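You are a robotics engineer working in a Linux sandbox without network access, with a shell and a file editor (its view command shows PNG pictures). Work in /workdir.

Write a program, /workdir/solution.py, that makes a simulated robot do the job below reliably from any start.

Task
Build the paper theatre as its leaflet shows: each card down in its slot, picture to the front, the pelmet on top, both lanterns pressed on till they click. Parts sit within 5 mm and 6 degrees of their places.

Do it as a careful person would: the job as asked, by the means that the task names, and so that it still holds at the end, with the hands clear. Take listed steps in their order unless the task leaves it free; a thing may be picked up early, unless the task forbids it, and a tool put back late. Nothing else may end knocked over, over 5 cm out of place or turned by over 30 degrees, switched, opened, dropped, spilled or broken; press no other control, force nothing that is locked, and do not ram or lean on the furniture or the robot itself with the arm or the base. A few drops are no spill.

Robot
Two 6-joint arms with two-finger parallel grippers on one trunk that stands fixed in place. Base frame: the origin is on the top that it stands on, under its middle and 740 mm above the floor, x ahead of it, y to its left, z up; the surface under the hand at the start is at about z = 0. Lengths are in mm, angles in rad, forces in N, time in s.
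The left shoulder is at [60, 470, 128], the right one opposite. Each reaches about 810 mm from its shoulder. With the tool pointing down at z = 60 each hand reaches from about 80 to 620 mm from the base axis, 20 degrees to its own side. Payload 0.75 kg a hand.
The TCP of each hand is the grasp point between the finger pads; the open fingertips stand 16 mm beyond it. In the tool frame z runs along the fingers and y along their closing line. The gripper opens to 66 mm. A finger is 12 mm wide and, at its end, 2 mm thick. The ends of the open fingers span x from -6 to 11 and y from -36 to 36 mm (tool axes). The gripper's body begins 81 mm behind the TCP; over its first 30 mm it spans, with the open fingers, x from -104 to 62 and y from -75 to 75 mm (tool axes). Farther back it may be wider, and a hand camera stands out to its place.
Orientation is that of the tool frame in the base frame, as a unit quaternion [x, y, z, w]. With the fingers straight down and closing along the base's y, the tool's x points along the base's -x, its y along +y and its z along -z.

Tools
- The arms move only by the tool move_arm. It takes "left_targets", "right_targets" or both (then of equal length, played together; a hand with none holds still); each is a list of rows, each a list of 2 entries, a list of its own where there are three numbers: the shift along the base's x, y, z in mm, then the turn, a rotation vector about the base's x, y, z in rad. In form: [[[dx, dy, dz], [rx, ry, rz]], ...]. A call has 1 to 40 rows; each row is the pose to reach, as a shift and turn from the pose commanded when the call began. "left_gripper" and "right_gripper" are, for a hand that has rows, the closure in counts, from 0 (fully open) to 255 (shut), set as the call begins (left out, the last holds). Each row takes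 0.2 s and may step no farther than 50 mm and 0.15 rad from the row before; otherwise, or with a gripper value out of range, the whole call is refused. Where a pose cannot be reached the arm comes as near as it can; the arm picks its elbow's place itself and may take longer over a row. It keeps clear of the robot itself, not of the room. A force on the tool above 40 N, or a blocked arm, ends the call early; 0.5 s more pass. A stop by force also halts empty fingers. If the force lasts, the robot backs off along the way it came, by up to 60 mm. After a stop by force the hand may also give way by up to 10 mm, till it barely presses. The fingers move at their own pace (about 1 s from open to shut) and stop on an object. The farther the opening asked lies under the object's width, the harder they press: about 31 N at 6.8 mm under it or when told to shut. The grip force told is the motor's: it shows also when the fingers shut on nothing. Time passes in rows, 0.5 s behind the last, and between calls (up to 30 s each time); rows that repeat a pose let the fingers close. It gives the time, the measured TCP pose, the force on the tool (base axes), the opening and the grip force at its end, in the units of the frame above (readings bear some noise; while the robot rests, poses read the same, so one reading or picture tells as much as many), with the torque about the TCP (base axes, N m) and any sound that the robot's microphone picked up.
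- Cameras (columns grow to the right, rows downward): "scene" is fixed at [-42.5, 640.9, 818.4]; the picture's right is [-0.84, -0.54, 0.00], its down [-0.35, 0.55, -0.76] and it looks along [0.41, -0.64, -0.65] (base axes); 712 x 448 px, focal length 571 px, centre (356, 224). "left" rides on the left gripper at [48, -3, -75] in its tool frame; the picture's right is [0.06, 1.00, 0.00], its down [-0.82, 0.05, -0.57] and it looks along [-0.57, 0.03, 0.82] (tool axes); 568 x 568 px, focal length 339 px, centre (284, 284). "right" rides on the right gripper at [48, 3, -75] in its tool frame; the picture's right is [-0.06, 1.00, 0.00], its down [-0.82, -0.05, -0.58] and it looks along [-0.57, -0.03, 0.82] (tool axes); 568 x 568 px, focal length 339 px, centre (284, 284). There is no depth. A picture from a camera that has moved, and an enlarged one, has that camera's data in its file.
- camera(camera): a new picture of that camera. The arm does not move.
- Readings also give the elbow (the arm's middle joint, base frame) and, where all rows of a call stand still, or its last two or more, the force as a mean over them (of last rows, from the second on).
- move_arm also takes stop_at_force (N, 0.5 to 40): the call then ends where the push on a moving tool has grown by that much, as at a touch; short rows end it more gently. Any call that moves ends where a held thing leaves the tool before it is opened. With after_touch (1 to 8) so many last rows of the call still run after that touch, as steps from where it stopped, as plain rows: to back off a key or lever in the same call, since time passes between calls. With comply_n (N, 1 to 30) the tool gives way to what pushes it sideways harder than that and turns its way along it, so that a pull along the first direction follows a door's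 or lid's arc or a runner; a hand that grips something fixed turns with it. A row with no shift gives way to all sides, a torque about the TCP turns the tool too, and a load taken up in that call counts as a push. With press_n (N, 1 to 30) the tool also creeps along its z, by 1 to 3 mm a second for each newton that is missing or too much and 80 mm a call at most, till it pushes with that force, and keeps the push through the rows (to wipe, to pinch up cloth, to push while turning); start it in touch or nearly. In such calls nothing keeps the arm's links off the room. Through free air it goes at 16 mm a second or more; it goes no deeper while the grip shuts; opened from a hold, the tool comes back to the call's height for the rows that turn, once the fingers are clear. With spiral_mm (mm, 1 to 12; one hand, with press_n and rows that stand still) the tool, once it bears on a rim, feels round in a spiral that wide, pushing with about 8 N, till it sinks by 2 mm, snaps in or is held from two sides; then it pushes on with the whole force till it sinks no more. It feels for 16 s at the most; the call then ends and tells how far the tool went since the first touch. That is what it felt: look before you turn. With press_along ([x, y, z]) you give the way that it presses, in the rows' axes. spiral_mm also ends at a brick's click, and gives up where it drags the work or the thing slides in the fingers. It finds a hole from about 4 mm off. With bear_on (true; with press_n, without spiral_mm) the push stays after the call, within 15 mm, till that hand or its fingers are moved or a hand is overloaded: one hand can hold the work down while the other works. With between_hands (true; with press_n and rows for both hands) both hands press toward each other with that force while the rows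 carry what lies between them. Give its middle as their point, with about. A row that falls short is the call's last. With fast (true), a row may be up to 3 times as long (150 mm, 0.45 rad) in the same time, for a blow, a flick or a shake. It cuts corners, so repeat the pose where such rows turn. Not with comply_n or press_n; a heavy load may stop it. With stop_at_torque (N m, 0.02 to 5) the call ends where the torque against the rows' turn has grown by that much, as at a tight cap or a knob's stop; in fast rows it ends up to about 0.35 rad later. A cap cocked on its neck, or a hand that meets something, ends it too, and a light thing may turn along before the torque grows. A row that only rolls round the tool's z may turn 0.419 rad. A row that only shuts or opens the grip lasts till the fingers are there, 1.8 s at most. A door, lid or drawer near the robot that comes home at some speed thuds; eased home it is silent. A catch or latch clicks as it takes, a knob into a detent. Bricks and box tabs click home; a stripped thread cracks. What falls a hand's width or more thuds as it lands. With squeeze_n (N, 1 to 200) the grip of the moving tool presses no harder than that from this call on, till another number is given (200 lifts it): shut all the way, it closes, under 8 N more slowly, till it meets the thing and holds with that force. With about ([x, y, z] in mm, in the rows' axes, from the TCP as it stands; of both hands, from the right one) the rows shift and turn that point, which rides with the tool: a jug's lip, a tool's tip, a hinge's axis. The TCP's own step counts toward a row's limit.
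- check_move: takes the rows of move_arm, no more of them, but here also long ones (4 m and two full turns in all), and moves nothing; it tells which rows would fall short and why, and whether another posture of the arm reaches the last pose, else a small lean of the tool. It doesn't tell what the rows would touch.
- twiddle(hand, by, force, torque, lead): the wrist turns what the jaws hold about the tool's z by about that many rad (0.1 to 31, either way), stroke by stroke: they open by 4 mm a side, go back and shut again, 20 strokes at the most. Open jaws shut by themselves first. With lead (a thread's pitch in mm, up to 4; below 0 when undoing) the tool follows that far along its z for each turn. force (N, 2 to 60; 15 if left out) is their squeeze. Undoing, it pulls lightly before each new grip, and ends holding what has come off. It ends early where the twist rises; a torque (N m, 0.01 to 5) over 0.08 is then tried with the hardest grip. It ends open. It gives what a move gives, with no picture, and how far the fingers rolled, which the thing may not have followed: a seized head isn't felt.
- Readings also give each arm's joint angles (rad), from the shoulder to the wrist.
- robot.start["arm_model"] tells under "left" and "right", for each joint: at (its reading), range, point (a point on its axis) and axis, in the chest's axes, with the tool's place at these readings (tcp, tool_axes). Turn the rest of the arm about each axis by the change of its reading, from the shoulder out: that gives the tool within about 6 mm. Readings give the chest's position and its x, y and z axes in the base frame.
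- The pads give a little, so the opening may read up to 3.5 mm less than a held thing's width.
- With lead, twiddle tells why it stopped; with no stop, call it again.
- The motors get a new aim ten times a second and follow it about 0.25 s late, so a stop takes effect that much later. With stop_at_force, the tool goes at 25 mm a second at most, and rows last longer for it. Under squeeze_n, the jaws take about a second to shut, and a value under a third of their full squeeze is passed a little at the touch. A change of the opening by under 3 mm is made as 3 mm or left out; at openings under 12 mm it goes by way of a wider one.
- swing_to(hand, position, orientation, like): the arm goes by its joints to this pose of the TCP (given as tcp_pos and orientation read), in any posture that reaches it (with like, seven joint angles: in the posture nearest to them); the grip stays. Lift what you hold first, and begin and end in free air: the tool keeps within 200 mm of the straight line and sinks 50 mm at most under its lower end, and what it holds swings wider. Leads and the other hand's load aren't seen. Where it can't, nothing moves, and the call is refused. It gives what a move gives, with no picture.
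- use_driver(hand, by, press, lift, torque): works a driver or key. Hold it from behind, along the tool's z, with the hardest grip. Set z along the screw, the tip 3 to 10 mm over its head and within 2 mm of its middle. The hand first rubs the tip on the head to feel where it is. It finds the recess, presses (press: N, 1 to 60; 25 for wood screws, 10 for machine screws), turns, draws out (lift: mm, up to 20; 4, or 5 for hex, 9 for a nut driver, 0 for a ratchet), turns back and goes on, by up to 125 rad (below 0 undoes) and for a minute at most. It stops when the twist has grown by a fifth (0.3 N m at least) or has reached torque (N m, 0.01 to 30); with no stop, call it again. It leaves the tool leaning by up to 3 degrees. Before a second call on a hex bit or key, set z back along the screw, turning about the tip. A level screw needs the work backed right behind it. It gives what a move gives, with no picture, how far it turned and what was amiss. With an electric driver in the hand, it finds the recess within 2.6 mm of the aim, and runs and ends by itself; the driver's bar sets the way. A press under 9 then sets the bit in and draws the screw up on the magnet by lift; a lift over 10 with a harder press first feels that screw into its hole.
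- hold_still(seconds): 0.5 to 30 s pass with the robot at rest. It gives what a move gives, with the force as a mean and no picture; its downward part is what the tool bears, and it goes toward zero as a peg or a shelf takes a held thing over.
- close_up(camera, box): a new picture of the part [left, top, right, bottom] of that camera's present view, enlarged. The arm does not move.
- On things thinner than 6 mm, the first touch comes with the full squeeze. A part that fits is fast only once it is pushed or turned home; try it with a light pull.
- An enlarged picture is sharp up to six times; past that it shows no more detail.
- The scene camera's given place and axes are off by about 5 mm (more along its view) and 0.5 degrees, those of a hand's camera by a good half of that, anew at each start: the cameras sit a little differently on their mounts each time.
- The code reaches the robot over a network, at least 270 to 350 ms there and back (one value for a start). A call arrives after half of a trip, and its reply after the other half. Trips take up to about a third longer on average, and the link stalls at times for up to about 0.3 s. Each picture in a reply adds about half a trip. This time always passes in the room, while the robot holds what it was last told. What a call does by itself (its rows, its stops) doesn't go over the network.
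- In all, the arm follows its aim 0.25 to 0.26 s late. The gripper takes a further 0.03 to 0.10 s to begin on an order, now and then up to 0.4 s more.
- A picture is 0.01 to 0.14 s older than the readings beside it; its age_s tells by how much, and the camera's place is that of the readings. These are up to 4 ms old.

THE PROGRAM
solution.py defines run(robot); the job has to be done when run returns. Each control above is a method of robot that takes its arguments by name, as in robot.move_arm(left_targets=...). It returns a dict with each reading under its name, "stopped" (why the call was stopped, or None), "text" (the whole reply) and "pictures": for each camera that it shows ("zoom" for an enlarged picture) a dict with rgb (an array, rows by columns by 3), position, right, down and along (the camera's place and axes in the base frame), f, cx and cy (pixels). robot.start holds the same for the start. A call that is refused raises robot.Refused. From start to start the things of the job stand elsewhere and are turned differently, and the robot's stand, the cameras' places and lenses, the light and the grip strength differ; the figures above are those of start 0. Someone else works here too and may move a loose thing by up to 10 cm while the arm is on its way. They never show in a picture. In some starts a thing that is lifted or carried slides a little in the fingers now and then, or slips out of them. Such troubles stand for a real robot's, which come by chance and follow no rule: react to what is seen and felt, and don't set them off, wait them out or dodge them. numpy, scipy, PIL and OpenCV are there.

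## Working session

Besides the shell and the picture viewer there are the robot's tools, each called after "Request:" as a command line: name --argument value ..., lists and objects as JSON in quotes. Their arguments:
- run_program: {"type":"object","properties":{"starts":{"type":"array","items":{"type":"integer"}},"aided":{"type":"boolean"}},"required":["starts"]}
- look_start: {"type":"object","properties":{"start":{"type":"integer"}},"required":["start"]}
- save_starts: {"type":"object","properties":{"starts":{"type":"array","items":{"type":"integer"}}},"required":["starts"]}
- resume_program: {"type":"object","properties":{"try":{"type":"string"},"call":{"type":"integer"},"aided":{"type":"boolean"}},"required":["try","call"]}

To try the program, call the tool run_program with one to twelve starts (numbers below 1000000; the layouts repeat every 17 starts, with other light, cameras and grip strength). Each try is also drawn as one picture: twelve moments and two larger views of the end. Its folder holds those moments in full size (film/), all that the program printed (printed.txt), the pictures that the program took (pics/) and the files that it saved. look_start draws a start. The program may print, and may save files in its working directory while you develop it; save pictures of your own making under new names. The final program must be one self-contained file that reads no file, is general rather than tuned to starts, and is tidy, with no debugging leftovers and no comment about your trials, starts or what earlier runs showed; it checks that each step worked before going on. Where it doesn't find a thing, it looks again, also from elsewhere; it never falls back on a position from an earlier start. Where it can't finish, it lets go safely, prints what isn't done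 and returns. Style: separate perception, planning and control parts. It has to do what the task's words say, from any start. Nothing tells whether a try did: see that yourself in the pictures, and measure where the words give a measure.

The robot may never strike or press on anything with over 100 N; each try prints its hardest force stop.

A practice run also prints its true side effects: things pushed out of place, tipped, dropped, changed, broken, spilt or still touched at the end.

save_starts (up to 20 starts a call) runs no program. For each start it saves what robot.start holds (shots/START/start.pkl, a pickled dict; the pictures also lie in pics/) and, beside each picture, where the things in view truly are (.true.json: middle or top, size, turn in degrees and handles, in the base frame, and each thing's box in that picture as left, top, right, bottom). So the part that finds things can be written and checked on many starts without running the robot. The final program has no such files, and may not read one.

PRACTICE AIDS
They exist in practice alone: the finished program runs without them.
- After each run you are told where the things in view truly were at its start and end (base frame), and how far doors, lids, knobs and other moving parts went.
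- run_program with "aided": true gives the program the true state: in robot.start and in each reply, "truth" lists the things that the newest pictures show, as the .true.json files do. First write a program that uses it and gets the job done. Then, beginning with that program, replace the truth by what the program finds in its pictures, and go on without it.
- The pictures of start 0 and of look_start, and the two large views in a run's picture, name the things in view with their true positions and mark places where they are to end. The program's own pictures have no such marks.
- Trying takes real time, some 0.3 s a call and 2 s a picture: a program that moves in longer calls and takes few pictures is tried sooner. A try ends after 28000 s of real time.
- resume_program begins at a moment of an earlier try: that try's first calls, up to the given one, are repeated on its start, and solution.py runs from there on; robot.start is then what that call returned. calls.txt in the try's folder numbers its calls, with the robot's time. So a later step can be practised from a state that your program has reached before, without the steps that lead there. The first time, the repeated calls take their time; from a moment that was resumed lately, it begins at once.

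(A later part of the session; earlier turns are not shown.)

```bash
cd /workdir && ls && wc -l src/*.py && cat src/g_plan.py
```

```text
dev
pics
runs
shots
solution.py
src
start0
view
    11 src/0_head.py
    56 src/a_geometry.py
    41 src/b_chain.py
    79 src/c_solid.py
   207 src/d_kit.py
   163 src/e_vision.py
   204 src/f_percept.py
   110 src/f_percept2.py
   345 src/g_plan.py
   206 src/h_control.py
   180 src/i_crew.py
   480 src/j_job.py
   122 src/k_build.py
  2204 total
# ======================================================================================================
# Planning: where things are, how to take them and where to look from
# ======================================================================================================

ARM_SIGN = {'left': 1, 'right': -1}
FULL_OPENING = 66.0
HOVER = 4.0             # between a part and its place, before it goes in
HEADROOM = 20.0         # between a travelling hand and the tallest thing
ELBOW_ROOM = 65.0       # between an elbow's axis and a wall
NEAREST_WALL = 620.0    # to either side of the trunk
RACK_TO_WALL = 315.0    # from the middle of the right rack
STRETCHED = 0.7         # an elbow's angle under which friction alone reads as nearly a force that stops the arm
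FIELD = 0.8             # the tangent of half a hand camera's field of view
NOWHERE = np.zeros((0, 3))
TRUNK = Solid.round(np.r_[ring(40, 0), ring(40, 900)][::4])
TABLE = Solid.round(box([-500, 1000], [-1000, 1000], [-50, 0]))
WALL = Solid.round(box([-500, 1000], [-1, 1], [0, 900]))
ARM_BASES = [Solid.round(np.vstack(rings)[::4] + [60, sign * 470, 0]) for sign in (1, -1)
             for rings in ((ring(105, 0), ring(105, 10), ring(62, 82)), (ring(50, 82), ring(50, 160)))]
FIXTURES = [TRUNK, TABLE] + ARM_BASES


class Trouble(Exception):
    """A step could not be done."""


class Misjudged(Trouble):
    """A closer look has shown that a step must be planned anew."""


FAULTS = (Trouble, ArithmeticError, LookupError, ValueError, cv2.error)


@dataclass(eq=False)
class Thing:
    """A board on the table, or a part and the board that it stands on."""
    kind: object
    local: np.ndarray
    board: object = None

    @property
    def pose(self):
        return self.local if self.board is None else self.board.pose @ self.local

    @property
    def solid(self):
        return self.kind.solid.moved(self.pose)


class World:
    def __init__(self):
        self.stage, self.cards, self.pelmet, self.things, self.surveyed = None, [], None, [], False
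        self.walls = [-NEAREST_WALL, NEAREST_WALL]

    def floors_at(self, point):
        """The heights of what a lantern with its middle here may rest on: a board, the table or, at an edge, either."""
        boards = [thing for thing in self.things if isinstance(thing.kind, Board)]
        outside = [(board.kind.height, board.solid.distance(np.r_[point[:2], 8][None], 10)) for board in boards]
        return {height for height, by in outside if by < 6} | ({0.0} if all(by > 2 for _, by in outside) else set())

    def solids(self, *without):
        return [thing.solid for thing in self.things if thing not in without]

    def obstacles(self, *without):
        return FIXTURES + [WALL.moved(pose(Y * y)) for y in self.walls] + self.solids(*without)

    def card_points(self, *without):
        """A cloud over the cards, which are too thin to be met by one over the hand."""
        cards = [thing for thing in self.cards if thing in self.things and thing not in without]
        return np.vstack([NOWHERE] + [apply(card.pose, card.kind.skin) for card in cards])

    def ceiling(self):
        tallest = max(card.height for card, *_ in CARD_STEPS) + STAGE_TOP
        return max([tallest] + [solid.corners[:, 2].max() for solid in self.solids()]) + HEADROOM


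def clearance(points, solids, limit=25.0):
    return min(solid.distance(points, limit) for solid in solids)


def between(start, end, step):
    """Poses along the straight way, without the first."""
    way = gap(start, end)
    count = max(1, int(np.ceil(max(np.linalg.norm(way[:3]), 300 * np.linalg.norm(way[3:])) / step)))
    return [nudged(start, way * i / count) for i in range(1, count + 1)]


def swept(skin, poses, step=15.0):
    along = poses[:1] + [at for start, end in zip(poses, poses[1:]) for at in between(start, end, step)]
    return np.vstack([apply(at, skin) for at in along])


def raised(tool, ceiling):
    """The tool's pose, straight up from this one, at which the whole hand is over the ceiling."""
    return shifted(tool, Z * max(0.0, ceiling - apply(tool, FINGERTIP)[2] + 10))


def elbow_room(world, calibration, joints):
    return np.abs(calibration.chain.walk(joints)[1][2, 1] - world.walls).min()


def posture(world, calibration, tool):
    """The joint angles for a tool pose, or None. The elbow is up and bent, the wrist bent and off the waist's axis."""
    wrist = apply(tool, [0, 0, -200]) - calibration.chain.points[0]
    waist = np.arctan2(wrist[1], wrist[0])
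    roll = (waist - np.arctan2(-tool[1, 0], -tool[0, 0]) + np.pi) % (2 * np.pi) - np.pi
    mirror = np.sign(calibration.chain.axes[0, 2])
    joints = calibration.joints(tool, np.array([mirror * waist, 0, 1.6, 0, 1.4, mirror * np.clip(roll, -2.8, 2.8)]))
    if joints is None or joints[2] < 0.55 or joints[4] < 0.3 or abs(joints[3]) > 1.6 or np.hypot(*wrist[:2]) < 70:
        return None
    limits = calibration.chain.limits
    within = (joints > limits[:, 0] + 0.12).all() and (joints < limits[:, 1] - 0.12).all()
    return joints if within and elbow_room(world, calibration, joints) > ELBOW_ROOM else None


def arm_points(calibration, joints):
    """A sparse cloud over the hand and along the arm's links."""
    _, places, _ = calibration.chain.walk(joints)
    links = np.r_[np.linspace(places[1], places[2], 5), np.linspace(places[2], places[4], 8)]
    return np.r_[links, apply(calibration.tool(joints), hand_skin(FULL_OPENING)[::12])]


def apart(points, others):
    return cdist(points, others).min(initial=np.inf) > 65


def straight(calibration, joints, tools, step):
    """The joint angles that take the tool through these poses in straight lines."""
    path = []
    for start, end in zip([calibration.tool(joints)] + tools, tools):
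        for tool in between(start, end, step):
            joints = calibration.joints(tool, joints)
            if joints is None:
                raise Trouble('an arm cannot reach that far')
            path.append(joints)
    return path


def ascent(calibration, joints, ceiling, step):
    """The joint angles that take the fingertips straight up over the ceiling. The hand leans toward its shoulder as
    far as it must to get there."""
    high = raised(calibration.tool(joints), ceiling)
    tip = apply(high, FINGERTIP)
    axis = unit(np.cross(tip - calibration.chain.points[0], Z))
    for lean in np.radians(range(0, 41, 8)):
        tool = pose(tip, turn(axis * lean)) @ pose(-tip) @ high
        top = calibration.joints(tool, joints)
        if top is not None and top[2] > min(joints[2], 0.5) - 0.01:
            return straight(calibration, joints, [tool], step)
    raise Trouble('an arm cannot rise far enough')


def route(world, calibration, start, goal):
    """The joint angles that take an empty hand from one posture to another, over everything where it has to."""
    obstacles, skin = world.obstacles(), hand_skin(FULL_OPENING)
    ends = [calibration.tool(start), calibration.tool(goal)]
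    room = min([25] + [clearance(apply(tool, skin), obstacles, 35) - 8 for tool in ends])
    least = min(ELBOW_ROOM, elbow_room(world, calibration, start)) - 8
    ceilings = [0] * world.surveyed + [world.ceiling() + extra for extra in (0, 30, 70)]
    for by_hub, ceiling in itertools.product((False, True), ceilings):
        try:
            up, down = [[joints] + ascent(calibration, joints, ceiling, 40) for joints in (start, goal)]
        except Trouble:
            continue
        halfway = (up[-1] + down[-1]) / 2
        stops = [up[-1]] + [np.r_[min(halfway[0], 0.9), -0.1, 1.6, 0, 1.6, halfway[5]]] * by_hub + [down[-1]]
        across = [joints for first, last in zip(stops, stops[1:])
                  for joints in np.linspace(first, last, int(np.abs(first - last).max() / 0.11) + 3)]
        path = up + across + down[::-1]
        if (clearance(swept(skin, [calibration.tool(joints) for joints in across], 30), obstacles) >= max(room, 12)
                and min(elbow_room(world, calibration, joints) for joints in path) > least):
            return [joints for before, joints in zip(path, path[1:]) if np.abs(joints - before).max() > 1e-4] or [goal]
    raise Trouble('an arm has no clear way')


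def looking(calibration, target, azimuth_deg, elevation_deg, distance, lift_deg=0.0, roll_deg=0.0):
    """The tool pose whose camera sees the target from the front, or from this far round to the left of it."""
    azimuth, elevation, lift, roll = np.radians([azimuth_deg, elevation_deg, lift_deg, roll_deg])
    along = np.array([np.cos(azimuth) * np.cos(elevation), -np.sin(azimuth) * np.cos(elevation), -np.sin(elevation)])
    right = unit(np.cross(Z, along))
    rotation = np.c_[right, np.cross(along, right), along] @ turn(Z * roll) @ turn(-X * lift)
    return pose(target - along * distance, rotation) @ inverse(calibration.mount)


def free_posture(world, calibration, tool):
    """The joint angles for a pose at which the hand and arm are well clear of everything, or None."""
    hand = apply(tool, hand_skin(FULL_OPENING))
    lowest = 60 if world.surveyed else world.ceiling()
    if hand[:, 0].min() < -70 or hand[:, 2].min() < lowest or clearance(hand, world.obstacles(), 35) < 35:
        return None
    joints = posture(world, calibration, tool)
    if joints is None or joints[2] < STRETCHED or abs(joints[5]) > 2.4:
        return None
    if posture(world, calibration, raised(tool, world.ceiling())) is None:
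        return None
    return joints if TRUNK.distance(arm_points(calibration, joints)[:13], 60) >= 60 else None


def vantages(world, calibration, edges, solids, avoid=NOWHERE, framing=NOWHERE, elevations=(22, 34, 48),
             azimuths=range(-70, 71, 14), clear=0.85):
    """Postures from which these edges are seen well, the best first. The arm keeps clear of the points to avoid,
    and the picture takes in the points to frame."""
    target, ranked = (edges.points.min(0) + edges.points.max(0)) / 2, []
    for azimuth, elevation, distance in itertools.product(azimuths, elevations, (190, 240, 300, 370, 450)):
        eye = (looking(calibration, target, azimuth, elevation, distance) @ calibration.mount)[:3, 3]
        merit = edges.seen_from(eye, solids + [TRUNK]).mean() - (azimuth / 90) ** 2 - distance / 1500 - elevation / 250
        ranked += [(merit - abs(roll) / 1500, azimuth, elevation, distance, roll) for roll in (0, -55, 55)]
    for _, azimuth, elevation, distance, roll in sorted(ranked, reverse=True):
        tool = looking(calibration, target, azimuth, elevation, distance, 8, roll)
        camera = tool @ calibration.mount
        framed = apply(inverse(camera), framing)
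        if (edges.seen_from(camera[:3, 3], finger_solids(tool, FULL_OPENING)).mean() < clear
                or (np.abs(framed[:, :2]) > FIELD * framed[:, 2:]).any()):
            continue
        joints = free_posture(world, calibration, tool)
        if joints is not None and apart(arm_points(calibration, joints), avoid):
            yield joints


def survey_postures(world, calibration, sign, stage):
    """Postures that see the stage from near by, each as unlike the earlier ones as may be."""
    options = []
    for azimuth, elevation, roll in itertools.product((20, 45, 65, 80, 95, 110), (33, 43, 55, 70), (0, -40, 40)):
        tools = (looking(calibration, stage[:3, 3], sign * azimuth, elevation, distance, 10, roll)
                 for distance in (260, 300, 340, 390, 440))
        postures = (free_posture(world, calibration, tool) for tool in tools)
        options += itertools.islice((joints for joints in postures if joints is not None), 1)
    chosen = [np.mean(options, axis=0)]
    while options:
        novelty = cdist(options, chosen).min(1)
        chosen.append(options.pop(novelty.argmax() if len(chosen) > 1 else novelty.argmin()))
        yield chosen[-1]


def pinching(point, sign, tilt):
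    """The tool's pose in a card's frame, with the fingertips at this point. The hand leans toward its own side."""
    rotation = turn(-X * sign * tilt) @ np.c_[sign * Y, sign * X, -Z]
    return pose(point, rotation) @ pose(-FINGERTIP)


@dataclass
class Transfer:
    """How a part goes from where it stands to its place."""
    side: str
    hold: np.ndarray     # the part's pose in the tool's frame
    start: np.ndarray    # the part's pose as it is taken
    height: float = 0.0          # of the part's frame while it is carried
    taking: np.ndarray = None    # clouds of where the arm passes as it takes the part, and as it places it
    placing: np.ndarray = None

    def tool(self, where):
        return where @ inverse(self.hold)

    def aloft(self, where):
        return self.tool(shifted(where, Z * (self.height - where[2, 3])))


def access(world, calibration, tool, part, most=6.0):
    """How much room the hand has as it comes straight down to a pose, less a toll for a stretched or twisted arm,
    and the arm's postures there and above. None if it is out of reach."""
    path, postures = [tool, raised(tool, world.ceiling())], []
    for at in path:
        postures.append(posture(world, calibration, at))
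        if postures[-1] is None:
            return None
    room = min(clearance(swept(hand_skin(part.kind.opening), path), world.obstacles(part), most),
               clearance(world.card_points(part), hand_solids(tool, part.kind.opening), most))
    return room - 4 * max(0.0, 1.0 - min(joints[2] for joints in postures)) - 0.2 * abs(postures[0][5]), postures


def plan_transfer(world, calibrations, permits, part, goal):
    """The arm, grip, tilt and carrying height that leave the most room, of those that the robot permits."""
    kind, ranked = part.kind, []
    for (side, calibration), (rank, point), tilt in itertools.product(calibrations.items(), enumerate(kind.grips), kind.tilts):
        grip = pinching(point, ARM_SIGN[side], tilt)
        placing = access(world, calibration, goal @ grip, part)
        for start in (part.pose @ pose(rotation=turn(Z * yaw)) for yaw in kind.yaws if placing):
            taking = access(world, calibration, start @ grip, part)
            if taking:
                merit = min(taking[0], placing[0]) + 0.1 * taking[0] - kind.toll * tilt - 0.3 * rank
                ranked.append((merit, Transfer(side, inverse(grip), start), taking[1], placing[1]))
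    tallest = max(thing.solid.corners[:, 2].max() for thing in world.things if world.stage in (thing, thing.board))
    for _, transfer, taking, placing in sorted(ranked, key=lambda entry: -entry[0]):
        calibration = calibrations[transfer.side]
        load = np.r_[hand_skin(kind.opening)[::3], apply(transfer.hold, kind.skin)]
        for transfer.height in np.arange(tallest + TAB_DEPTH + 22, world.ceiling() + 45, 10):
            way = [transfer.aloft(transfer.start), transfer.aloft(goal)]
            if clearance(swept(load, way), world.obstacles(part)) >= 18:
                break
        aloft = [posture(world, calibration, tool) for tool in way]
        if all(joints is not None for joints in aloft) and permits(transfer.side, transfer.tool(transfer.start)):
            transfer.taking = np.vstack([arm_points(calibration, joints) for joints in taking + aloft[:1]])
            transfer.placing = np.vstack([arm_points(calibration, joints) for joints in placing + aloft[1:]])
            return transfer
    raise Trouble(f'neither arm can take the {kind.name} to its place')


def upright(where):
    return where[2, 2] > 0.9


def clearings(world, part, room):
    """Spots on the table before the stage that have this much room."""
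    spots = [apply(world.stage.pose, [x, y, -STAGE_TOP]) for x in (-125, -165) for y in (-40, -100, 0, 60, 150)]
    others = [solid for solid in world.obstacles(part) if solid is not TABLE]
    return [spot for spot in spots if clearance(np.array([spot + 10 * Z]), others, room) >= room]


def lying_grip(lean_deg, flip):
    """The tool's pose in the frame of a lying lantern, with the hand leaning toward its cap."""
    rotation = turn(Y * np.radians(lean_deg)) @ np.c_[flip * Z, -flip * Y, X]
    return pose(Z * 7 + 3.5 * rotation[:, 2], rotation) @ pose(-FINGERTIP)


def plan_righting(world, calibrations, permits, part):
    """How to take a lying lantern and the pose to set it down in: steep enough to fall on its base, or else
    lying again, where the hand can lean toward its cap."""
    obstacles = world.obstacles(part)

    def ease(side, tool):
        """Above zero where the hand can come down to this pose."""
        if clearance(apply(tool, BODY_SKIN), obstacles) < 10:
            return -1.0
        reached = access(world, calibrations[side], shifted(tool, Z * 3), part, 3)
        return reached[0] - 0.3 / reached[1][0][4] if reached else -1.0

    sides = sorted(calibrations, key=lambda side: -ARM_SIGN[side] * part.pose[1, 3])
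    starts, takings = [part.pose @ pose(rotation=turn(Z * roll)) for roll in np.radians([0, 15, -15])], []
    for side, lean, flip in itertools.product(sides, (45, 35, 25, 15, 0, -15, -30), (1, -1)):
        grip = lying_grip(lean, flip)
        usable = (start for start in starts if ease(side, start @ grip) > 0 and permits(side, start @ grip))
        takings += [(lean, Transfer(side, inverse(grip), start)) for start in itertools.islice(usable, 1)]
    ways = [(min(lean + tilt, 90), transfer) for lean, transfer in takings for tilt in (50, 40) if lean + tilt > 62]
    ways += [(0, transfer) for lean, transfer in sorted(takings, key=lambda entry: abs(entry[0]))]
    for rise, transfer in ways:
        ranked = []
        for spot, heading in itertools.product(clearings(world, part, 40)[:3], LANTERN.yaws):
            goal = resting(*spot[:2], 0.0, heading) @ pose(Z * 7, turn(-Y * np.radians(rise))) @ pose(-Z * 7)
            goal = shifted(goal, -Z * apply(goal, LANTERN.body)[:, 2].min())
            tools = [transfer.tool(goal)] + [goal @ lying_grip(35, -1)] * (not rise)
            ranked.append((min(ease(transfer.side, tool) for tool in tools), goal))
        for merit, goal in sorted(ranked, key=lambda entry: -entry[0]):
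            if merit > 0 and permits(transfer.side, transfer.tool(goal)):
                return transfer, goal
    raise Trouble('a lantern lies out of reach')
```

```bash
cd /workdir && cat src/i_crew.py && cat dev/lib.py && cat dev/ed.py
```

```text
# ======================================================================================================
# The job: both arms together, and getting to know the table
# ======================================================================================================

SURVEY_VIEWS = 7
LOOKOUTS = [('right', 290, -110), ('left', 290, 110), ('right', 330, -330), ('left', 330, 330)]


def note(*words):
    pass


def persist(action, tries=3):
    """Does something again if it runs into trouble."""
    for _ in range(tries - 1):
        try:
            return action()
        except Trouble as trouble:
            note('AGAIN', trouble)
    return action()


class Crew:
    """Both arms, and what they know of the table."""

    def __init__(self, robot):
        self.link = Link(robot)
        self.arms = {side: Arm(self.link, side) for side in ARM_SIGN}
        self.world = World()

    def calibrations(self):
        return {side: arm.calibration for side, arm in self.arms.items()}

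    def other(self, arm):
        return self.arms['left' if arm.side == 'right' else 'right']

    def arm_beside(self, where):
        return self.arms['left' if where[1, 3] > self.world.stage.pose[1, 3] else 'right']

    def hiders(self, viewer, *without):
        """What may stand in this arm's line of sight."""
        other = self.other(viewer)
        return (self.world.solids(self.world.stage, *without) + [TRUNK] + finger_solids(viewer.tool, viewer.opening)
                + hand_solids(other.tool, other.opening))

    def rise(self, arm):
        if raised(arm.tool, self.world.ceiling())[2, 3] - arm.tool[2, 3] > 15:
            path = straight(arm.calibration, arm.joints, [shifted(arm.tool, Z * 15)], 25)
            arm.drive(path + ascent(arm.calibration, path[-1], self.world.ceiling(), 25), free=False)

    def permits(self, side, tool):
        """Whether the robot's own guard, which is wider than an arm's base, lets the hand come down to this pose."""
        if clearance(apply(tool, hand_skin(FULL_OPENING)), ARM_BASES, 60) >= 60:
            return True
        arm = self.arms[side]
        nearer = shifted(tool, 5 * unit((arm.chain.points[0] - tool[:3, 3]) * [1, 1, 0]) - 3 * Z)
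        postures = [posture(self.world, arm.calibration, at) for at in (raised(nearer, self.world.ceiling()), nearer)]
        return all(joints is not None for joints in postures) and arm.may_pass(postures)

    def park(self, arm):
        parked = pose([280, ARM_SIGN[arm.side] * 480, 290], np.c_[-X, Y, -Z])
        self.travel(arm, posture(self.world, arm.calibration, parked), make_way=False, rest=0)

    def travel(self, arm, goal, opening=FULL_OPENING, make_way=True, rest=4):
        """Takes an empty hand over everything to this posture; the other arm makes way if it must."""
        if goal is None:
            raise Trouble(f'the {arm.side} arm cannot reach that far')
        for tries_left in (2, 1, 0):
            path, other = route(self.world, arm.calibration, arm.joints, goal), self.other(arm)
            passed = np.vstack([arm_points(arm.calibration, joints) for joints in path[::2] + [goal]])
            if make_way and not apart(passed, arm_points(other.calibration, other.joints)):
                self.park(other)
            arm.sag = np.zeros(6)
            try:
                arm.drive(path, rest=rest, **arm.closure(opening))
                break
            except Trouble:
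                if not tries_left or arm.joints[2] > STRETCHED + 0.25:
                    raise
        if np.abs(arm.miss(arm.calibration.tool(goal), FINGERTIP) / spread(45, 12)).max() > 1:
            raise Trouble(f'the {arm.side} arm did not get where it was sent')

    def viewers(self, edges, solids=()):
        """Brings the hands' cameras, one after the other, to see these edges. Yields each arm."""
        nearer = self.arm_beside(pose(edges.points.mean(0)))
        for arm in (nearer, self.other(nearer)):
            goal = next(vantages(self.world, arm.calibration, edges, list(solids), elevations=(38, 50, 62)), None)
            if goal is not None:
                self.travel(arm, goal)
                yield arm

    def stage_seen(self, arm, hiders):
        """The stage's pose as this arm's camera has it, or None. It is searched for widely if it has been moved."""
        stage = self.world.stage
        found = find_stage(arm.look(stage.solid.corners, 10), stage.pose, hiders, 6)
        return find_stage(arm.look(), stage.pose, hiders, 110) if found is None else found


class Survey:
    """Finds the stage, learns the arms' errors from it, and finds the racks."""

    def __init__(self, crew):
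        self.crew, self.world = crew, crew.world

    def discover_stage(self):
        for side, x, y in LOOKOUTS:
            arm, near = self.crew.arms[side], placement(x, y, 0, STAGE_TOP)
            tool = looking(arm.calibration, near[:3, 3], 35 * ARM_SIGN[side], 68, 430, 8)
            self.crew.travel(arm, posture(self.world, arm.calibration, tool))
            found = discover_stage(arm.look(), near)
            if found is not None:
                return level(found)
        raise Trouble('the stage is nowhere in sight')

    def calibrate(self, arm, stage):
        """Learns the arm's errors from views of the stage. Gives the stage's pose as this arm has it."""
        calibration, sightings, mounted, misses = arm.calibration, [], False, itertools.count()
        for goal in survey_postures(self.world, calibration, ARM_SIGN[arm.side], stage):
            self.crew.travel(arm, goal)
            view, joints = arm.look(), arm.joints
            mounted = mounted or calibration.learn_mount(view, arm.opening)
            view.camera = calibration.camera(joints)
            seen = sight_stage(view, stage, finger_solids(arm.tool, arm.opening)) if mounted else None
            if seen is None:
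                note('not seen', mounted)
                if next(misses) > 4:
                    break
                continue
            sightings.append((joints, *seen))
            stage, misfits = calibration.learn_arm(sightings, stage)
            if misfits.max() > 25:
                raise Trouble('the stage has been moved')
            if len(sightings) == SURVEY_VIEWS:
                note('calibrate', arm.side, stage[:3, 3], misfits)
                return stage
        raise Trouble(f'the {arm.side} camera does not see the stage well enough')

    def find_racks(self):
        racks = {}
        for side, aside in (('left', 240), ('right', -240), ('left', 400), ('right', -400)):
            arm, near = self.crew.arms[side], self.world.stage.pose @ pose([20, aside, RACK_TOP - STAGE_TOP])
            goal = next(vantages(self.world, arm.calibration, RACK.rim.moved(near), []), None)
            if goal is None:
                continue
            self.crew.travel(arm, goal)
            view = arm.look()
            found, share, number = max([(*find_board(view, rack_edges(number), near, 160, 21), number)
                                        for number in {0, 1} - set(racks)], key=lambda entry: entry[1])
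            note('rack', number, found[:3, 3], share)
            if share > 0.5:
                racks[number] = Thing(RACK, level(found, RACK_TOP))
            if len(racks) == 2:
                return racks
        raise Trouble('the racks are not in sight')

    def calibrate_arms(self):
        """Calibrates both arms by the stage, which must stand still meanwhile. Gives its pose."""
        right, left = self.crew.arms['right'], self.crew.arms['left']
        for arm in (right, left):
            arm.calibration.adopt(np.zeros(18))
        self.crew.park(left)
        stage = self.calibrate(right, self.discover_stage())
        last_post = right.joints
        stage_for_left = self.calibrate(left, stage)
        left.calibration.base = stage @ inverse(stage_for_left) @ left.calibration.base
        self.crew.travel(right, last_post)
        if find_stage(right.look(), stage, finger_solids(right.tool, right.opening), 4) is None:
            raise Trouble('the stage has been moved')
        return stage

    def carry_out(self):
        world = self.world
        world.stage = Thing(STAGE, persist(self.calibrate_arms))
        world.things.append(world.stage)
        racks = persist(self.find_racks)
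        world.cards = [Thing(card, pose([*slot, 0]), racks[rack]) for card, rack, slot, _ in CARD_STEPS]
        world.pelmet = Thing(PELMET, pose(PELMET_SLOT), racks[1])
        world.things += [racks[0], racks[1], *world.cards, world.pelmet]
        world.walls[0] = min(world.walls[0], racks[1].pose[1, 3] - RACK_TO_WALL)
        world.surveyed = True
import glob, pickle, sys, json, os
sys.path.insert(0,'/workdir/dev')
for _f in sorted(glob.glob(os.environ.get('SRC','/workdir/src')+'/*.py')): exec(compile(open(_f).read(),_f,'exec'))
from tile import tile
np.set_printoptions(precision=2,suppress=True,linewidth=170)
def told(p): return pose(p['position'],Rotation.from_matrix(np.c_[p['right'],p['down'],p['along']]).as_matrix())
def reading(last,h): return pose(last[h+'_tcp_pos'],Rotation.from_quat(last[h+'_orientation']).as_matrix())
def draw(view,px,k=1,col=(0,255,0),im=None,gain=1.3):
    if im is None: im=cv2.resize(np.clip(view.rgb*gain,0,255).astype(np.uint8)[:,:,::-1],None,fx=k,fy=k,interpolation=cv2.INTER_CUBIC).copy()
    for u,v in px:
        if abs(u)<5000 and abs(v)<5000: cv2.circle(im,(int((u*k-.5)*16),int((v*k-.5)*16)),14,col,-1,cv2.LINE_AA,4)
    return im
def show(im,name='view/a.png'): cv2.imwrite(name,im[:,:,::-1])
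_note=note
exec(open('/workdir/dev/devtail.py').read())
def replay(run_dir,upto=10**6):
    """Runs the current sources against a log, as far as it goes. Gives the Builder."""
    _LOG.clear(); _NOTES.clear()
    b=Builder(_Recorder(None,(run_dir,upto)))
    try: b.build()
    except _EndOfLog: pass
    return b
def logged(run_dir):
    st,L=pickle.load(open(run_dir+'/log.pkl','rb')); return st,L
def picture(L,i): return list(_dress(L[i-1][2])['pictures'].values())[0]
def attempt(run_dir,upto=10**6):
    """Like replay, but also survives a Trouble."""
    _LOG.clear(); _NOTES.clear()
    b=Builder(_Recorder(None,(run_dir,upto)))
    try: b.build()
    except _EndOfLog: pass
    except Exception:
        import traceback; print(traceback.format_exc()[-500:]); b.tb=sys.exc_info()[2]
    return b
def frame_of(b,name):
    tb=b.tb
    while tb:
        if tb.tb_frame.f_code.co_name==name: return tb.tb_frame.f_locals
        tb=tb.tb_next
def sub(f,a,b,n=1):
    f='/workdir/src/'+f; s=open(f).read(); assert s.count(a)>=1,(f,a); open(f,'w').write(s.replace(a,b) if n==0 else s.replace(a,b,n))
def block(f,start,end,new):
    f='/workdir/src/'+f; s=open(f).read(); a=s.index(start); b=s.index(end,a) if end else len(s); open(f,'w').write(s[:a]+new+s[b:])
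```

```bash
cd /workdir && cat src/j_job.py
```

```text
# ======================================================================================================
# The job: taking each part to its place
# ======================================================================================================


class Handling:
    """One arm takes a part up, carries it and sets it down."""

    def __init__(self, crew, part, transfer):
        self.crew, self.world, self.part, self.kind, self.transfer = crew, crew.world, part, part.kind, transfer
        self.arm = crew.arms[transfer.side]
        note('plan', self.kind.name, self.arm.side, 'tilt', np.degrees(np.arccos(-self.transfer.tool(transfer.start)[2, 2])), transfer.height)

    @property
    def held(self):
        return self.arm.tool @ self.transfer.hold

    def holds(self):
        return -2.2 < self.arm.opening - self.kind.thickness < 2.5

    def over_part(self, where, gap_over):
        """The tool's pose straight above its grip on the part at this pose, with the fingertips this far over it."""
        taking = self.transfer.tool(where)
        top = self.kind.solid.moved(where).corners[:, 2].max()
        return shifted(taking, Z * (top - apply(taking, FINGERTIP)[2] + gap_over))

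    def approach(self, where, opening):
        tool = raised(self.over_part(where, 0), self.world.ceiling())
        self.crew.travel(self.arm, posture(self.world, self.arm.calibration, tool), opening, make_way=opening is not None, rest=1)

    def sight_lantern(self):
        """Makes sure from close by that the lantern is still there, and learns its place better."""
        self.arm.follow([self.over_part(self.transfer.start, 30)], rest=2)
        middle, looks = apply(self.part.pose, Z * 7), LanternView(self.arm.look())
        fits = [fit_resting(looks, *middle[:2], floor) for floor in self.world.floors_at(middle)]
        found, share = max(fits, key=lambda fit: looks.gain(fit[0]))
        note('  sighted', apply(found, Z * 7) - middle, share)
        if share < 0.4:
            raise Trouble('a lantern is not where it was')
        supposed, self.part.local = self.part.pose, found
        if found[:3, 2] @ supposed[:3, 2] < 0.9 or abs(found[2, 3] - supposed[2, 3]) > 1:
            raise Misjudged('a lantern does not lie as it seemed to')
        self.transfer.start = found @ inverse(supposed) @ self.transfer.start

    def grasp(self, where):
        arm, transfer = self.arm, self.transfer
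        arm.follow([self.over_part(where, 14)])
        if arm.lower(FINGERTIP, apply(transfer.tool(where), FINGERTIP), slack=1.3) > 5:
            raise Trouble(f'something is in the way of taking the {self.kind.name}')
        arm.grip(0, 3)
        note('gripped', arm.opening, arm.miss(transfer.tool(where), FINGERTIP) * [1, 1, 1, 57, 57, 57])
        if not self.holds():
            raise Trouble(f'the {self.kind.name} is not where it was')
        slide = gap(np.eye(4), inverse(self.held) @ where)
        transfer.hold = transfer.hold @ twist(slide * [0, 1, 1, 1, 0, 0])

    def take(self):
        self.approach(self.transfer.start, self.kind.opening)
        if self.kind is LANTERN:
            self.sight_lantern()
        self.grasp(self.transfer.start)
        self.world.things.remove(self.part)
        self.withdraw()

    def withdraw(self):
        self.arm.follow([shifted(self.arm.tool, Z * 18)], step=6, free=False, rest=0)

    def carry(self, where):
        self.approach(where, None)

    def let_go(self):
        self.arm.grip(self.kind.opening, 3)
        if self.part not in self.world.things:
            self.world.things.append(self.part)
        self.crew.rise(self.arm)

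    def set_down(self, where):
        tool = self.transfer.tool(where)
        self.carry(where)
        self.arm.follow([shifted(tool, Z * (self.kind.depth + 12))], step=20)
        self.arm.lower(FINGERTIP, apply(tool, FINGERTIP) - Z, slack=0.8, steer=0.4)
        self.let_go()

    def abandon(self):
        """Puts the part back if it is still being carried, or else down where it is, and takes the hand away."""
        if self.part not in self.world.things and self.holds():
            try:
                self.withdraw()
                return self.set_down(self.transfer.start)
            except FAULTS:
                self.arm.lower(FINGERTIP, apply(self.arm.tool, FINGERTIP) * [1, 1, 0])
        self.let_go()


class Righting(Handling):
    """Sets a lying lantern on its base, or lays it where that can be done."""

    def __init__(self, crew, part):
        transfer, self.goal = plan_righting(crew.world, crew.calibrations(), crew.permits, part)
        super().__init__(crew, part, transfer)
        note('righting', self.goal[:3, 3], self.goal[:3, 2])

    def carry_out(self):
        self.take()
        self.part.local = self.goal
        self.set_down(self.goal)


class Errand(Handling):
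    """One arm takes a part to its place on the stage, while the other arm's camera watches."""
    attempts = 10

    def __init__(self, crew, part, place):
        self.place = place
        self.stage = crew.world.stage.pose    # as the carrying arm has it
        self.tie = np.eye(4)                  # from the watching arm's world to the carrying arm's
        super().__init__(crew, part, plan_transfer(crew.world, crew.calibrations(), crew.permits, part, self.goal))
        self.viewer = crew.other(self.arm)
        self.post = self.vantage()

    @property
    def goal(self):
        return self.stage @ self.place

    @property
    def mouth(self):
        """The frame in which the part's foot is at the origin just as it begins to go in."""
        return self.goal @ pose(self.kind.foot + Z * self.kind.depth)

    @property
    def foot(self):
        return apply(self.transfer.hold, self.kind.foot)

    def progress(self):
        return apply(inverse(self.mouth) @ self.arm.tool, self.foot)

    def tool_over_goal(self, gap_under, aside=0.0):
        """The tool's pose with the part this far short of entering."""
        return self.transfer.tool(self.goal @ pose([aside, 0, self.kind.depth + gap_under]))

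    def vantage(self, edges=None, **demands):
        """A posture in which the other arm sees the stage and these edges, or else the part over its place."""
        hover = self.tool_over_goal(HOVER)
        hiders = self.world.solids(self.part, self.world.stage) + hand_solids(hover, self.kind.thickness)
        edges = edges or self.kind.edges.moved(hover @ self.transfer.hold)
        avoid = np.r_[self.transfer.placing, apply(hover @ self.transfer.hold, self.kind.solid.corners)]
        stage = apply(self.stage, STAGE.rim.points)
        for joints in vantages(self.world, self.viewer.calibration, edges, hiders, avoid, stage, **demands):
            return joints
        raise Trouble(f'the place of the {self.kind.name} cannot be watched')

    def watch(self, where):
        """The other camera's view, enlarged round the part at this pose."""
        view = self.viewer.look(apply(where, self.kind.solid.corners))
        view.camera = self.tie @ view.camera
        return view

    def hiders(self, viewer, *without):
        return self.crew.hiders(viewer, *without) + [self.kind.solid.moved(self.held)] * self.holds()

    def see_stage(self):
        """Finds the stage with the watching arm's camera."""
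        if np.abs(self.viewer.joints - self.post).max() > 0.1:
            self.crew.travel(self.viewer, self.post, make_way=False)
        found, before = self.crew.stage_seen(self.viewer, self.hiders(self.viewer)), self.world.stage.pose
        if found is None:
            raise Trouble('the stage is not seen')
        self.watched, self.world.stage.local = found, level(found)
        if np.linalg.norm(gap(before, found)[:2]) > 20:
            raise Trouble('the stage has been moved')
        self.adopt_stage(level(found))

    def confirm_stage(self):
        """Finds the stage with the carrying arm's own camera, if that sees enough of it."""
        self.own_view = self.arm.look()
        found = find_stage(self.own_view, self.stage, self.hiders(self.arm), 4)
        if found is not None and abs(gap(self.stage, found)[5]) < 0.012:
            self.adopt_stage(found)

    def adopt_stage(self, stage):
        self.stage, self.tie = stage, stage @ inverse(self.watched)

    def adopt(self, hold, share):
        note('  held', gap(np.eye(4), inverse(self.transfer.hold) @ hold) * [1, 1, 1, 57, 57, 57], share)
        if share < 0.4:
            raise Trouble(f'the {self.kind.name} is not seen in the hand')
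        self.transfer.hold = hold

    def fetch(self):
        crew, viewer, transfer = self.crew, self.viewer, self.transfer
        if apart(arm_points(viewer.calibration, self.post), transfer.taking):
            crew.travel(viewer, self.post, rest=0)
        elif not apart(arm_points(viewer.calibration, viewer.joints), np.r_[transfer.taking, transfer.placing]):
            crew.park(viewer)
        self.take()

    def carry_out(self):
        self.fetch()
        for attempt in range(self.attempts):
            self.carry(self.goal)
            if not self.holds():
                raise Trouble(f'the {self.kind.name} has slipped from the fingers')
            self.measure()
            if self.enter(attempt):
                self.part.board, self.part.local = self.world.stage, self.place
                self.world.things.append(self.part)
                return self.finish()
            self.withdraw()
        raise Trouble(f'the {self.kind.name} does not go in')


class CardErrand(Errand):
    def carry(self, where):
        """Takes the card over everything to just before a place, where its edge shows against the board."""
        way = [self.transfer.aloft(self.held), self.transfer.aloft(where @ pose(-X * 12))]
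        self.arm.follow(way, step=30, rest=2)

    def see_hold(self):
        view = self.watch(self.held)
        self.adopt(*find_held(view, self.kind, self.arm.tool, self.transfer.hold, self.crew.hiders(self.viewer)))

    def measure(self):
        """Finds the stage with both cameras, and the card in the hand."""
        arm, transfer = self.arm, self.transfer
        transfer.hold, _ = find_plane(arm.look(), self.kind, arm.tool, transfer.hold, finger_solids(arm.tool, arm.opening))
        self.see_stage()
        aside = -10 * (self.kind is SKY)    # the sky would hide its slot, the last that shows well from behind
        way = [transfer.aloft(self.goal @ pose(X * aside)), self.tool_over_goal(HOVER + 16, aside)]
        arm.follow(way, step=15, rest=3)
        self.confirm_stage()
        self.see_hold()

    def proud(self, where):
        """How far the higher end of the card's tab is from home."""
        off = gap(self.goal, where)
        note('  home', off * [1, 1, 1, 57, 57, 57])
        return off[2] + np.linalg.norm(off[3:5]) * self.kind.tab / 2

    def work_in(self, attempt):
        """Lowers the card to its slot and, where it sticks, strokes it along the slot. Tells whether it went down.
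        A sinking hand drifts away from its shoulder, so it aims a little short."""
        arm, mouth, foot, sign = self.arm, self.mouth, self.foot, ARM_SIGN[self.arm.side]
        aim = np.array([(0, 0, -1, 1, 0, -2, 2, 0, -1, 1)[attempt] - 0.3, 0.7 * sign, 0])
        arm.trim(shifted(self.tool_over_goal(3), mouth[:3, :3] @ aim), foot, mouth[:3, 0])
        arm.lower(foot, apply(mouth, aim - Z * 5), slack=0.7, steer=0.9, leeway=1.0)
        for stroke in sign * np.array([3, 3, -4, -4, 4, 4]):
            if self.progress()[2] > -3.5:
                arm.nudge(foot, mouth[:3, :3] @ ((aim - self.progress()) * [1.5, 0.4, 0] + [0, stroke, -0.7]))
                note('    stroke', self.progress())
        if self.progress()[2] > -3.5:
            return False
        self.push_home()
        return True

    def enter(self, attempt):
        """Tells whether the card was got into its slot."""
        if not self.work_in(attempt):
            return False
        self.see_hold()
        return gap(self.goal, self.held)[2] < TAB_DEPTH / 2 and self.proud(self.held) < TAB_DEPTH - 2

    def set_down(self, where):
        """Puts the card into this other slot."""
        self.place = inverse(self.stage) @ where
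        self.carry(where)
        self.arm.follow([self.transfer.aloft(where), self.tool_over_goal(HOVER + 16)], step=15)
        for attempt in range(self.attempts):
            if self.work_in(attempt):
                break
            self.withdraw()
        self.let_go()

    def push_home(self):
        self.arm.lower(self.foot, apply(self.mouth, -Z * (TAB_DEPTH - 0.5)), slack=0.8)

    def seen_standing(self):
        """The pose that the card is seen at, and whether it is home there."""
        self.see_stage()
        hiders = self.crew.hiders(self.viewer, self.part)
        found, share = find_standing(self.watch(self.goal), self.kind, self.goal, hiders)
        note('placed', self.kind.name, gap(self.goal, found) * [1, 1, 1, 57, 57, 57], share)
        return found, share is None or (share > 0.4 and self.proud(found) < 4.5)

    def settle(self):
        self.push_home()

    def finish(self):
        """Lets go, and settles the card again if it is not seen to be home."""
        for tries_left in (3, 2, 1, 0):
            self.let_go()
            found, home = self.seen_standing()
            if home:
                return
            if tries_left:
                self.approach(found, self.kind.opening)
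                self.grasp(found)
                self.settle()
        raise Trouble(f'the {self.kind.name} does not stay in its place')


class PelmetErrand(CardErrand):
    """A curtain stands upright or leans as far as its slot lets it, so the pelmet is brought to where their tops are.
    On upright curtains it is top-heavy: it is left with a slight twist, which takes up the play in their slots."""
    TWIST = 0.05

    def __init__(self, crew, part, place):
        self.curtains = crew.world.cards[-2:]
        self.sideways = 0.0    # what the ends that did not go on tell about where the pelmet should be
        super().__init__(crew, part, place)

    def vantage(self):
        left, right = (curtain.kind.edges.moved(curtain.pose) for curtain in self.curtains)
        azimuths = ARM_SIGN[self.viewer.side] * np.array([70, 76])
        edges = left + right + self.kind.rim.moved(self.goal @ pose(Z * 18))
        return super().vantage(edges, azimuths=azimuths, elevations=(25, 33, 42), clear=0.97)

    def curtain_tops(self):
        """Looks along the curtains. Gives how far the top of each stands behind its slot."""
        self.see_stage()
        corners = np.vstack([curtain.solid.corners for curtain in self.curtains])
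        view, tops = self.viewer.look(corners, 15), []
        for curtain in self.curtains:
            near, top = self.watched @ curtain.local, curtain.kind.grips[0] + Z * 20
            found, share = find_standing(view, curtain.kind, near, self.hiders(self.viewer, curtain), reach=2)
            note('  curtain', gap(near, found) * [1, 1, 1, 57, 57, 57], share)
            if not share or share < 0.5:
                raise Trouble('a curtain is not seen in its slot')
            tops.append(apply(inverse(near) @ found, top)[0])
        note('  tops', np.array(tops))
        return np.array(tops)

    def sweep(self, reach):
        """Tips the curtains back with the pelmet's rear face, till their tops have come this far."""
        arm, foot = self.arm, self.foot
        before = self.tool_over_goal(8, -20)
        arm.follow([before], step=10)
        arm.lower(foot, apply(self.mouth, [-19, 0, -7]), steer=0.6)
        for _ in range(12):
            behind, aside, above = self.progress()
            left = reach - (self.kind.thickness + LEFT_CURTAIN.thickness) / 2 - behind
            if left < 0.4:
                break
            shift = [min(0.8 * left + 0.3, 6), -0.5 * aside, 0] if above < -3 else [0, 0, -3]
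            arm.nudge(foot, self.mouth[:3, :3] @ shift)
        note('  swept', self.progress())
        arm.follow([shifted(arm.tool, -8 * self.mouth[:3, 0]), before], step=6, free=False)

    def measure(self):
        """Finds the pelmet in the hand and the curtains' tops, and brings those into line."""
        self.place = pose(PELMET_PLACE)
        self.see_stage()
        self.arm.follow([self.tool_over_goal(HOVER + 12, -12)], step=15, rest=3)
        self.see_hold()
        left, right = self.curtain_tops()
        for reach in (3.8, 4.6, 5.4):
            if abs(left - right) > 1.2:
                self.sweep(reach)
                left, right = self.curtain_tops()
        self.place = pose(PELMET_PLACE + X * (left + right) / 2 + Y * self.sideways, turn(Z * (right - left) / CURTAIN_SPAN))
        self.arm.follow([self.tool_over_goal(HOVER + 8)], step=15, rest=3)
        self.see_hold()

    def ends(self):
        """How far above the curtains' tops the pelmet's underside is, at the left and at the right."""
        self.see_hold()
        heights = apply(inverse(self.mouth) @ self.held, self.kind.foot + box([0], [94, -94], [0]))[:, 2]
        note('  ends', heights, self.progress())
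        return heights

    def enter(self, attempt):
        """Lowers the pelmet a little over both curtains, and if both ends go on, the rest of the way."""
        arm, foot, mouth = self.arm, self.foot, self.mouth
        aside = (0, 0, 0, -0.6, 0.6)[attempt % 5]
        arm.trim(self.tool_over_goal(3, aside), foot, mouth[:3, 0], leeway=(0.012, 0.02, 0.007))
        note('AT', self.progress(), arm.miss(self.tool_over_goal(3), foot)[3:] * 57)
        arm.lower(foot, apply(mouth, [aside, 0, -4.5]), slack=0.5, steer=0.3)
        left, right = self.ends()
        if max(left, right) > -2:
            if min(left, right) < -3:
                self.sideways = np.clip(self.sideways + np.sign(left - right), -2, 2)
            return False
        self.settle()
        return max(self.ends()) < 4 - TAB_DEPTH

    def settle(self):
        """Pushes the pelmet home, sets the curtains upright with it and twists it."""
        arm = self.arm
        self.push_home()
        self.place = pose(PELMET_PLACE)
        for _ in range(4):
            lean = self.progress()[0]
            if abs(lean) > 0.8:
                arm.sidle(-lean, self.mouth[:3, 0])
        for _ in range(3):
            arm.nudge(self.foot, self.mouth[:3, :3] @ (self.progress() * [-0.7, 0, 0]), Z * self.TWIST / 3)
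            note('  twist', self.progress(), gap(self.goal, self.held)[3:] * 57, arm.read('contact_force'))

    def seen_standing(self):
        self.crew.link.call('hold_still', seconds=5)
        left, right = self.curtain_tops()
        near = self.goal @ pose(X * (left + right) / 2, turn(Z * (right - left) / CURTAIN_SPAN))
        found, share = find_standing(self.watch(near), self.kind, near, self.crew.hiders(self.viewer, self.part))
        note('placed', self.kind.name, gap(self.goal, found) * [1, 1, 1, 57, 57, 57], share)
        return found, bool(share) and share > 0.5 and self.proud(found) < 4.5 and abs(left + right) / 2 < 3.5


class LanternErrand(Errand):
    attempts = 14

    def __init__(self, crew, part, place):
        super().__init__(crew, part, place)
        self.clicks = crew.link.clicks

    def clicked(self):
        return self.crew.link.clicks > self.clicks

    def carry(self, where):
        if np.linalg.norm(gap(self.held, where)[:2]) > 15:
            super().carry(where)
        self.arm.follow([shifted(self.transfer.tool(where), Z * 53)], step=20, rest=2)

    def see_hold(self, view):
        self.adopt(*find_held_lantern([self.own_view, view], self.arm.tool, self.transfer.hold))

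    def measure(self):
        """Finds the stage with both cameras, the peg, and the lantern in the hand."""
        self.see_stage()
        self.arm.follow([self.tool_over_goal(18)], step=15, rest=3)
        self.confirm_stage()
        view = self.watch(self.goal @ pose(Z * 14))
        correction = pose(-find_peg(view, self.goal))
        self.tie, view.camera = correction @ self.tie, correction @ view.camera
        self.see_hold(view)

    def on_peg(self):
        self.own_view = self.arm.look()
        self.see_hold(self.watch(self.held))
        note('  home', self.progress())
        return np.hypot(*self.progress()[:2]) < PEG_RADIUS and self.progress()[2] < -3 and upright(self.held)

    def enter(self, attempt):
        """Lowers the lantern to its peg, bearing on it so lightly that it does not turn in the fingers."""
        arm, foot = self.arm, self.foot
        aside = np.r_[np.zeros((3, 3)), ring(0.8, 0)[::8]][attempt % 7]
        aim = apply(self.mouth, aside + 0.3 * ARM_SIGN[arm.side] * Y)
        arm.lower(foot, aim + Z * 2.5)
        for _ in range(3):
            miss = aim - apply(arm.tool, foot)
            if np.hypot(*miss[:2]) > 0.6 and miss[2] < -0.7:
                arm.nudge(foot, miss * [0.7, 0.7, 0.15])
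        before = self.progress()
        arm.nudge(foot, (aim - apply(arm.tool, foot)) * [0.4, 0.4, 1] - Z * 2.5)
        note('PECK', before, self.progress(), arm.read('contact_force'))
        for _ in range(2):
            if self.progress()[2] > -1.5 and arm.bears():
                arm.nudge(foot, (aim - apply(arm.tool, foot)) * [1.5, 1.5, 0] + ARM_SIGN[arm.side] * Y)
                note('  SLIDE', self.progress(), arm.read('contact_force'))
        if self.progress()[2] > -1.5 and arm.bears():
            return False
        arm.lower(foot, aim - Z * 6, slack=0.5, steer=0.0)
        return self.progress()[2] < -3 and self.on_peg()

    def press_home(self):
        """Presses on the shoulders of the lantern's cap till it clicks."""
        arm = self.arm
        straddling = self.goal @ pinching(Z * 19, ARM_SIGN[arm.side], 0)
        arm.follow([shifted(straddling, Z * 32)], step=12, free=False)
        arm.follow([shifted(straddling, Z * 18)], step=12)
        arm.grip(7.5)
        arm.lower(FINGERTIP, apply(straddling, FINGERTIP), slack=0.5)
        if not self.clicked():
            arm.press(FINGERTIP, apply(self.goal, Z * 13), 27)

    def finish(self):
        for _ in range(4):
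            self.arm.grip(LANTERN.opening, 3)
            if self.clicked():
                return self.let_go()
            self.press_home()
        raise Trouble('a lantern does not click')
```

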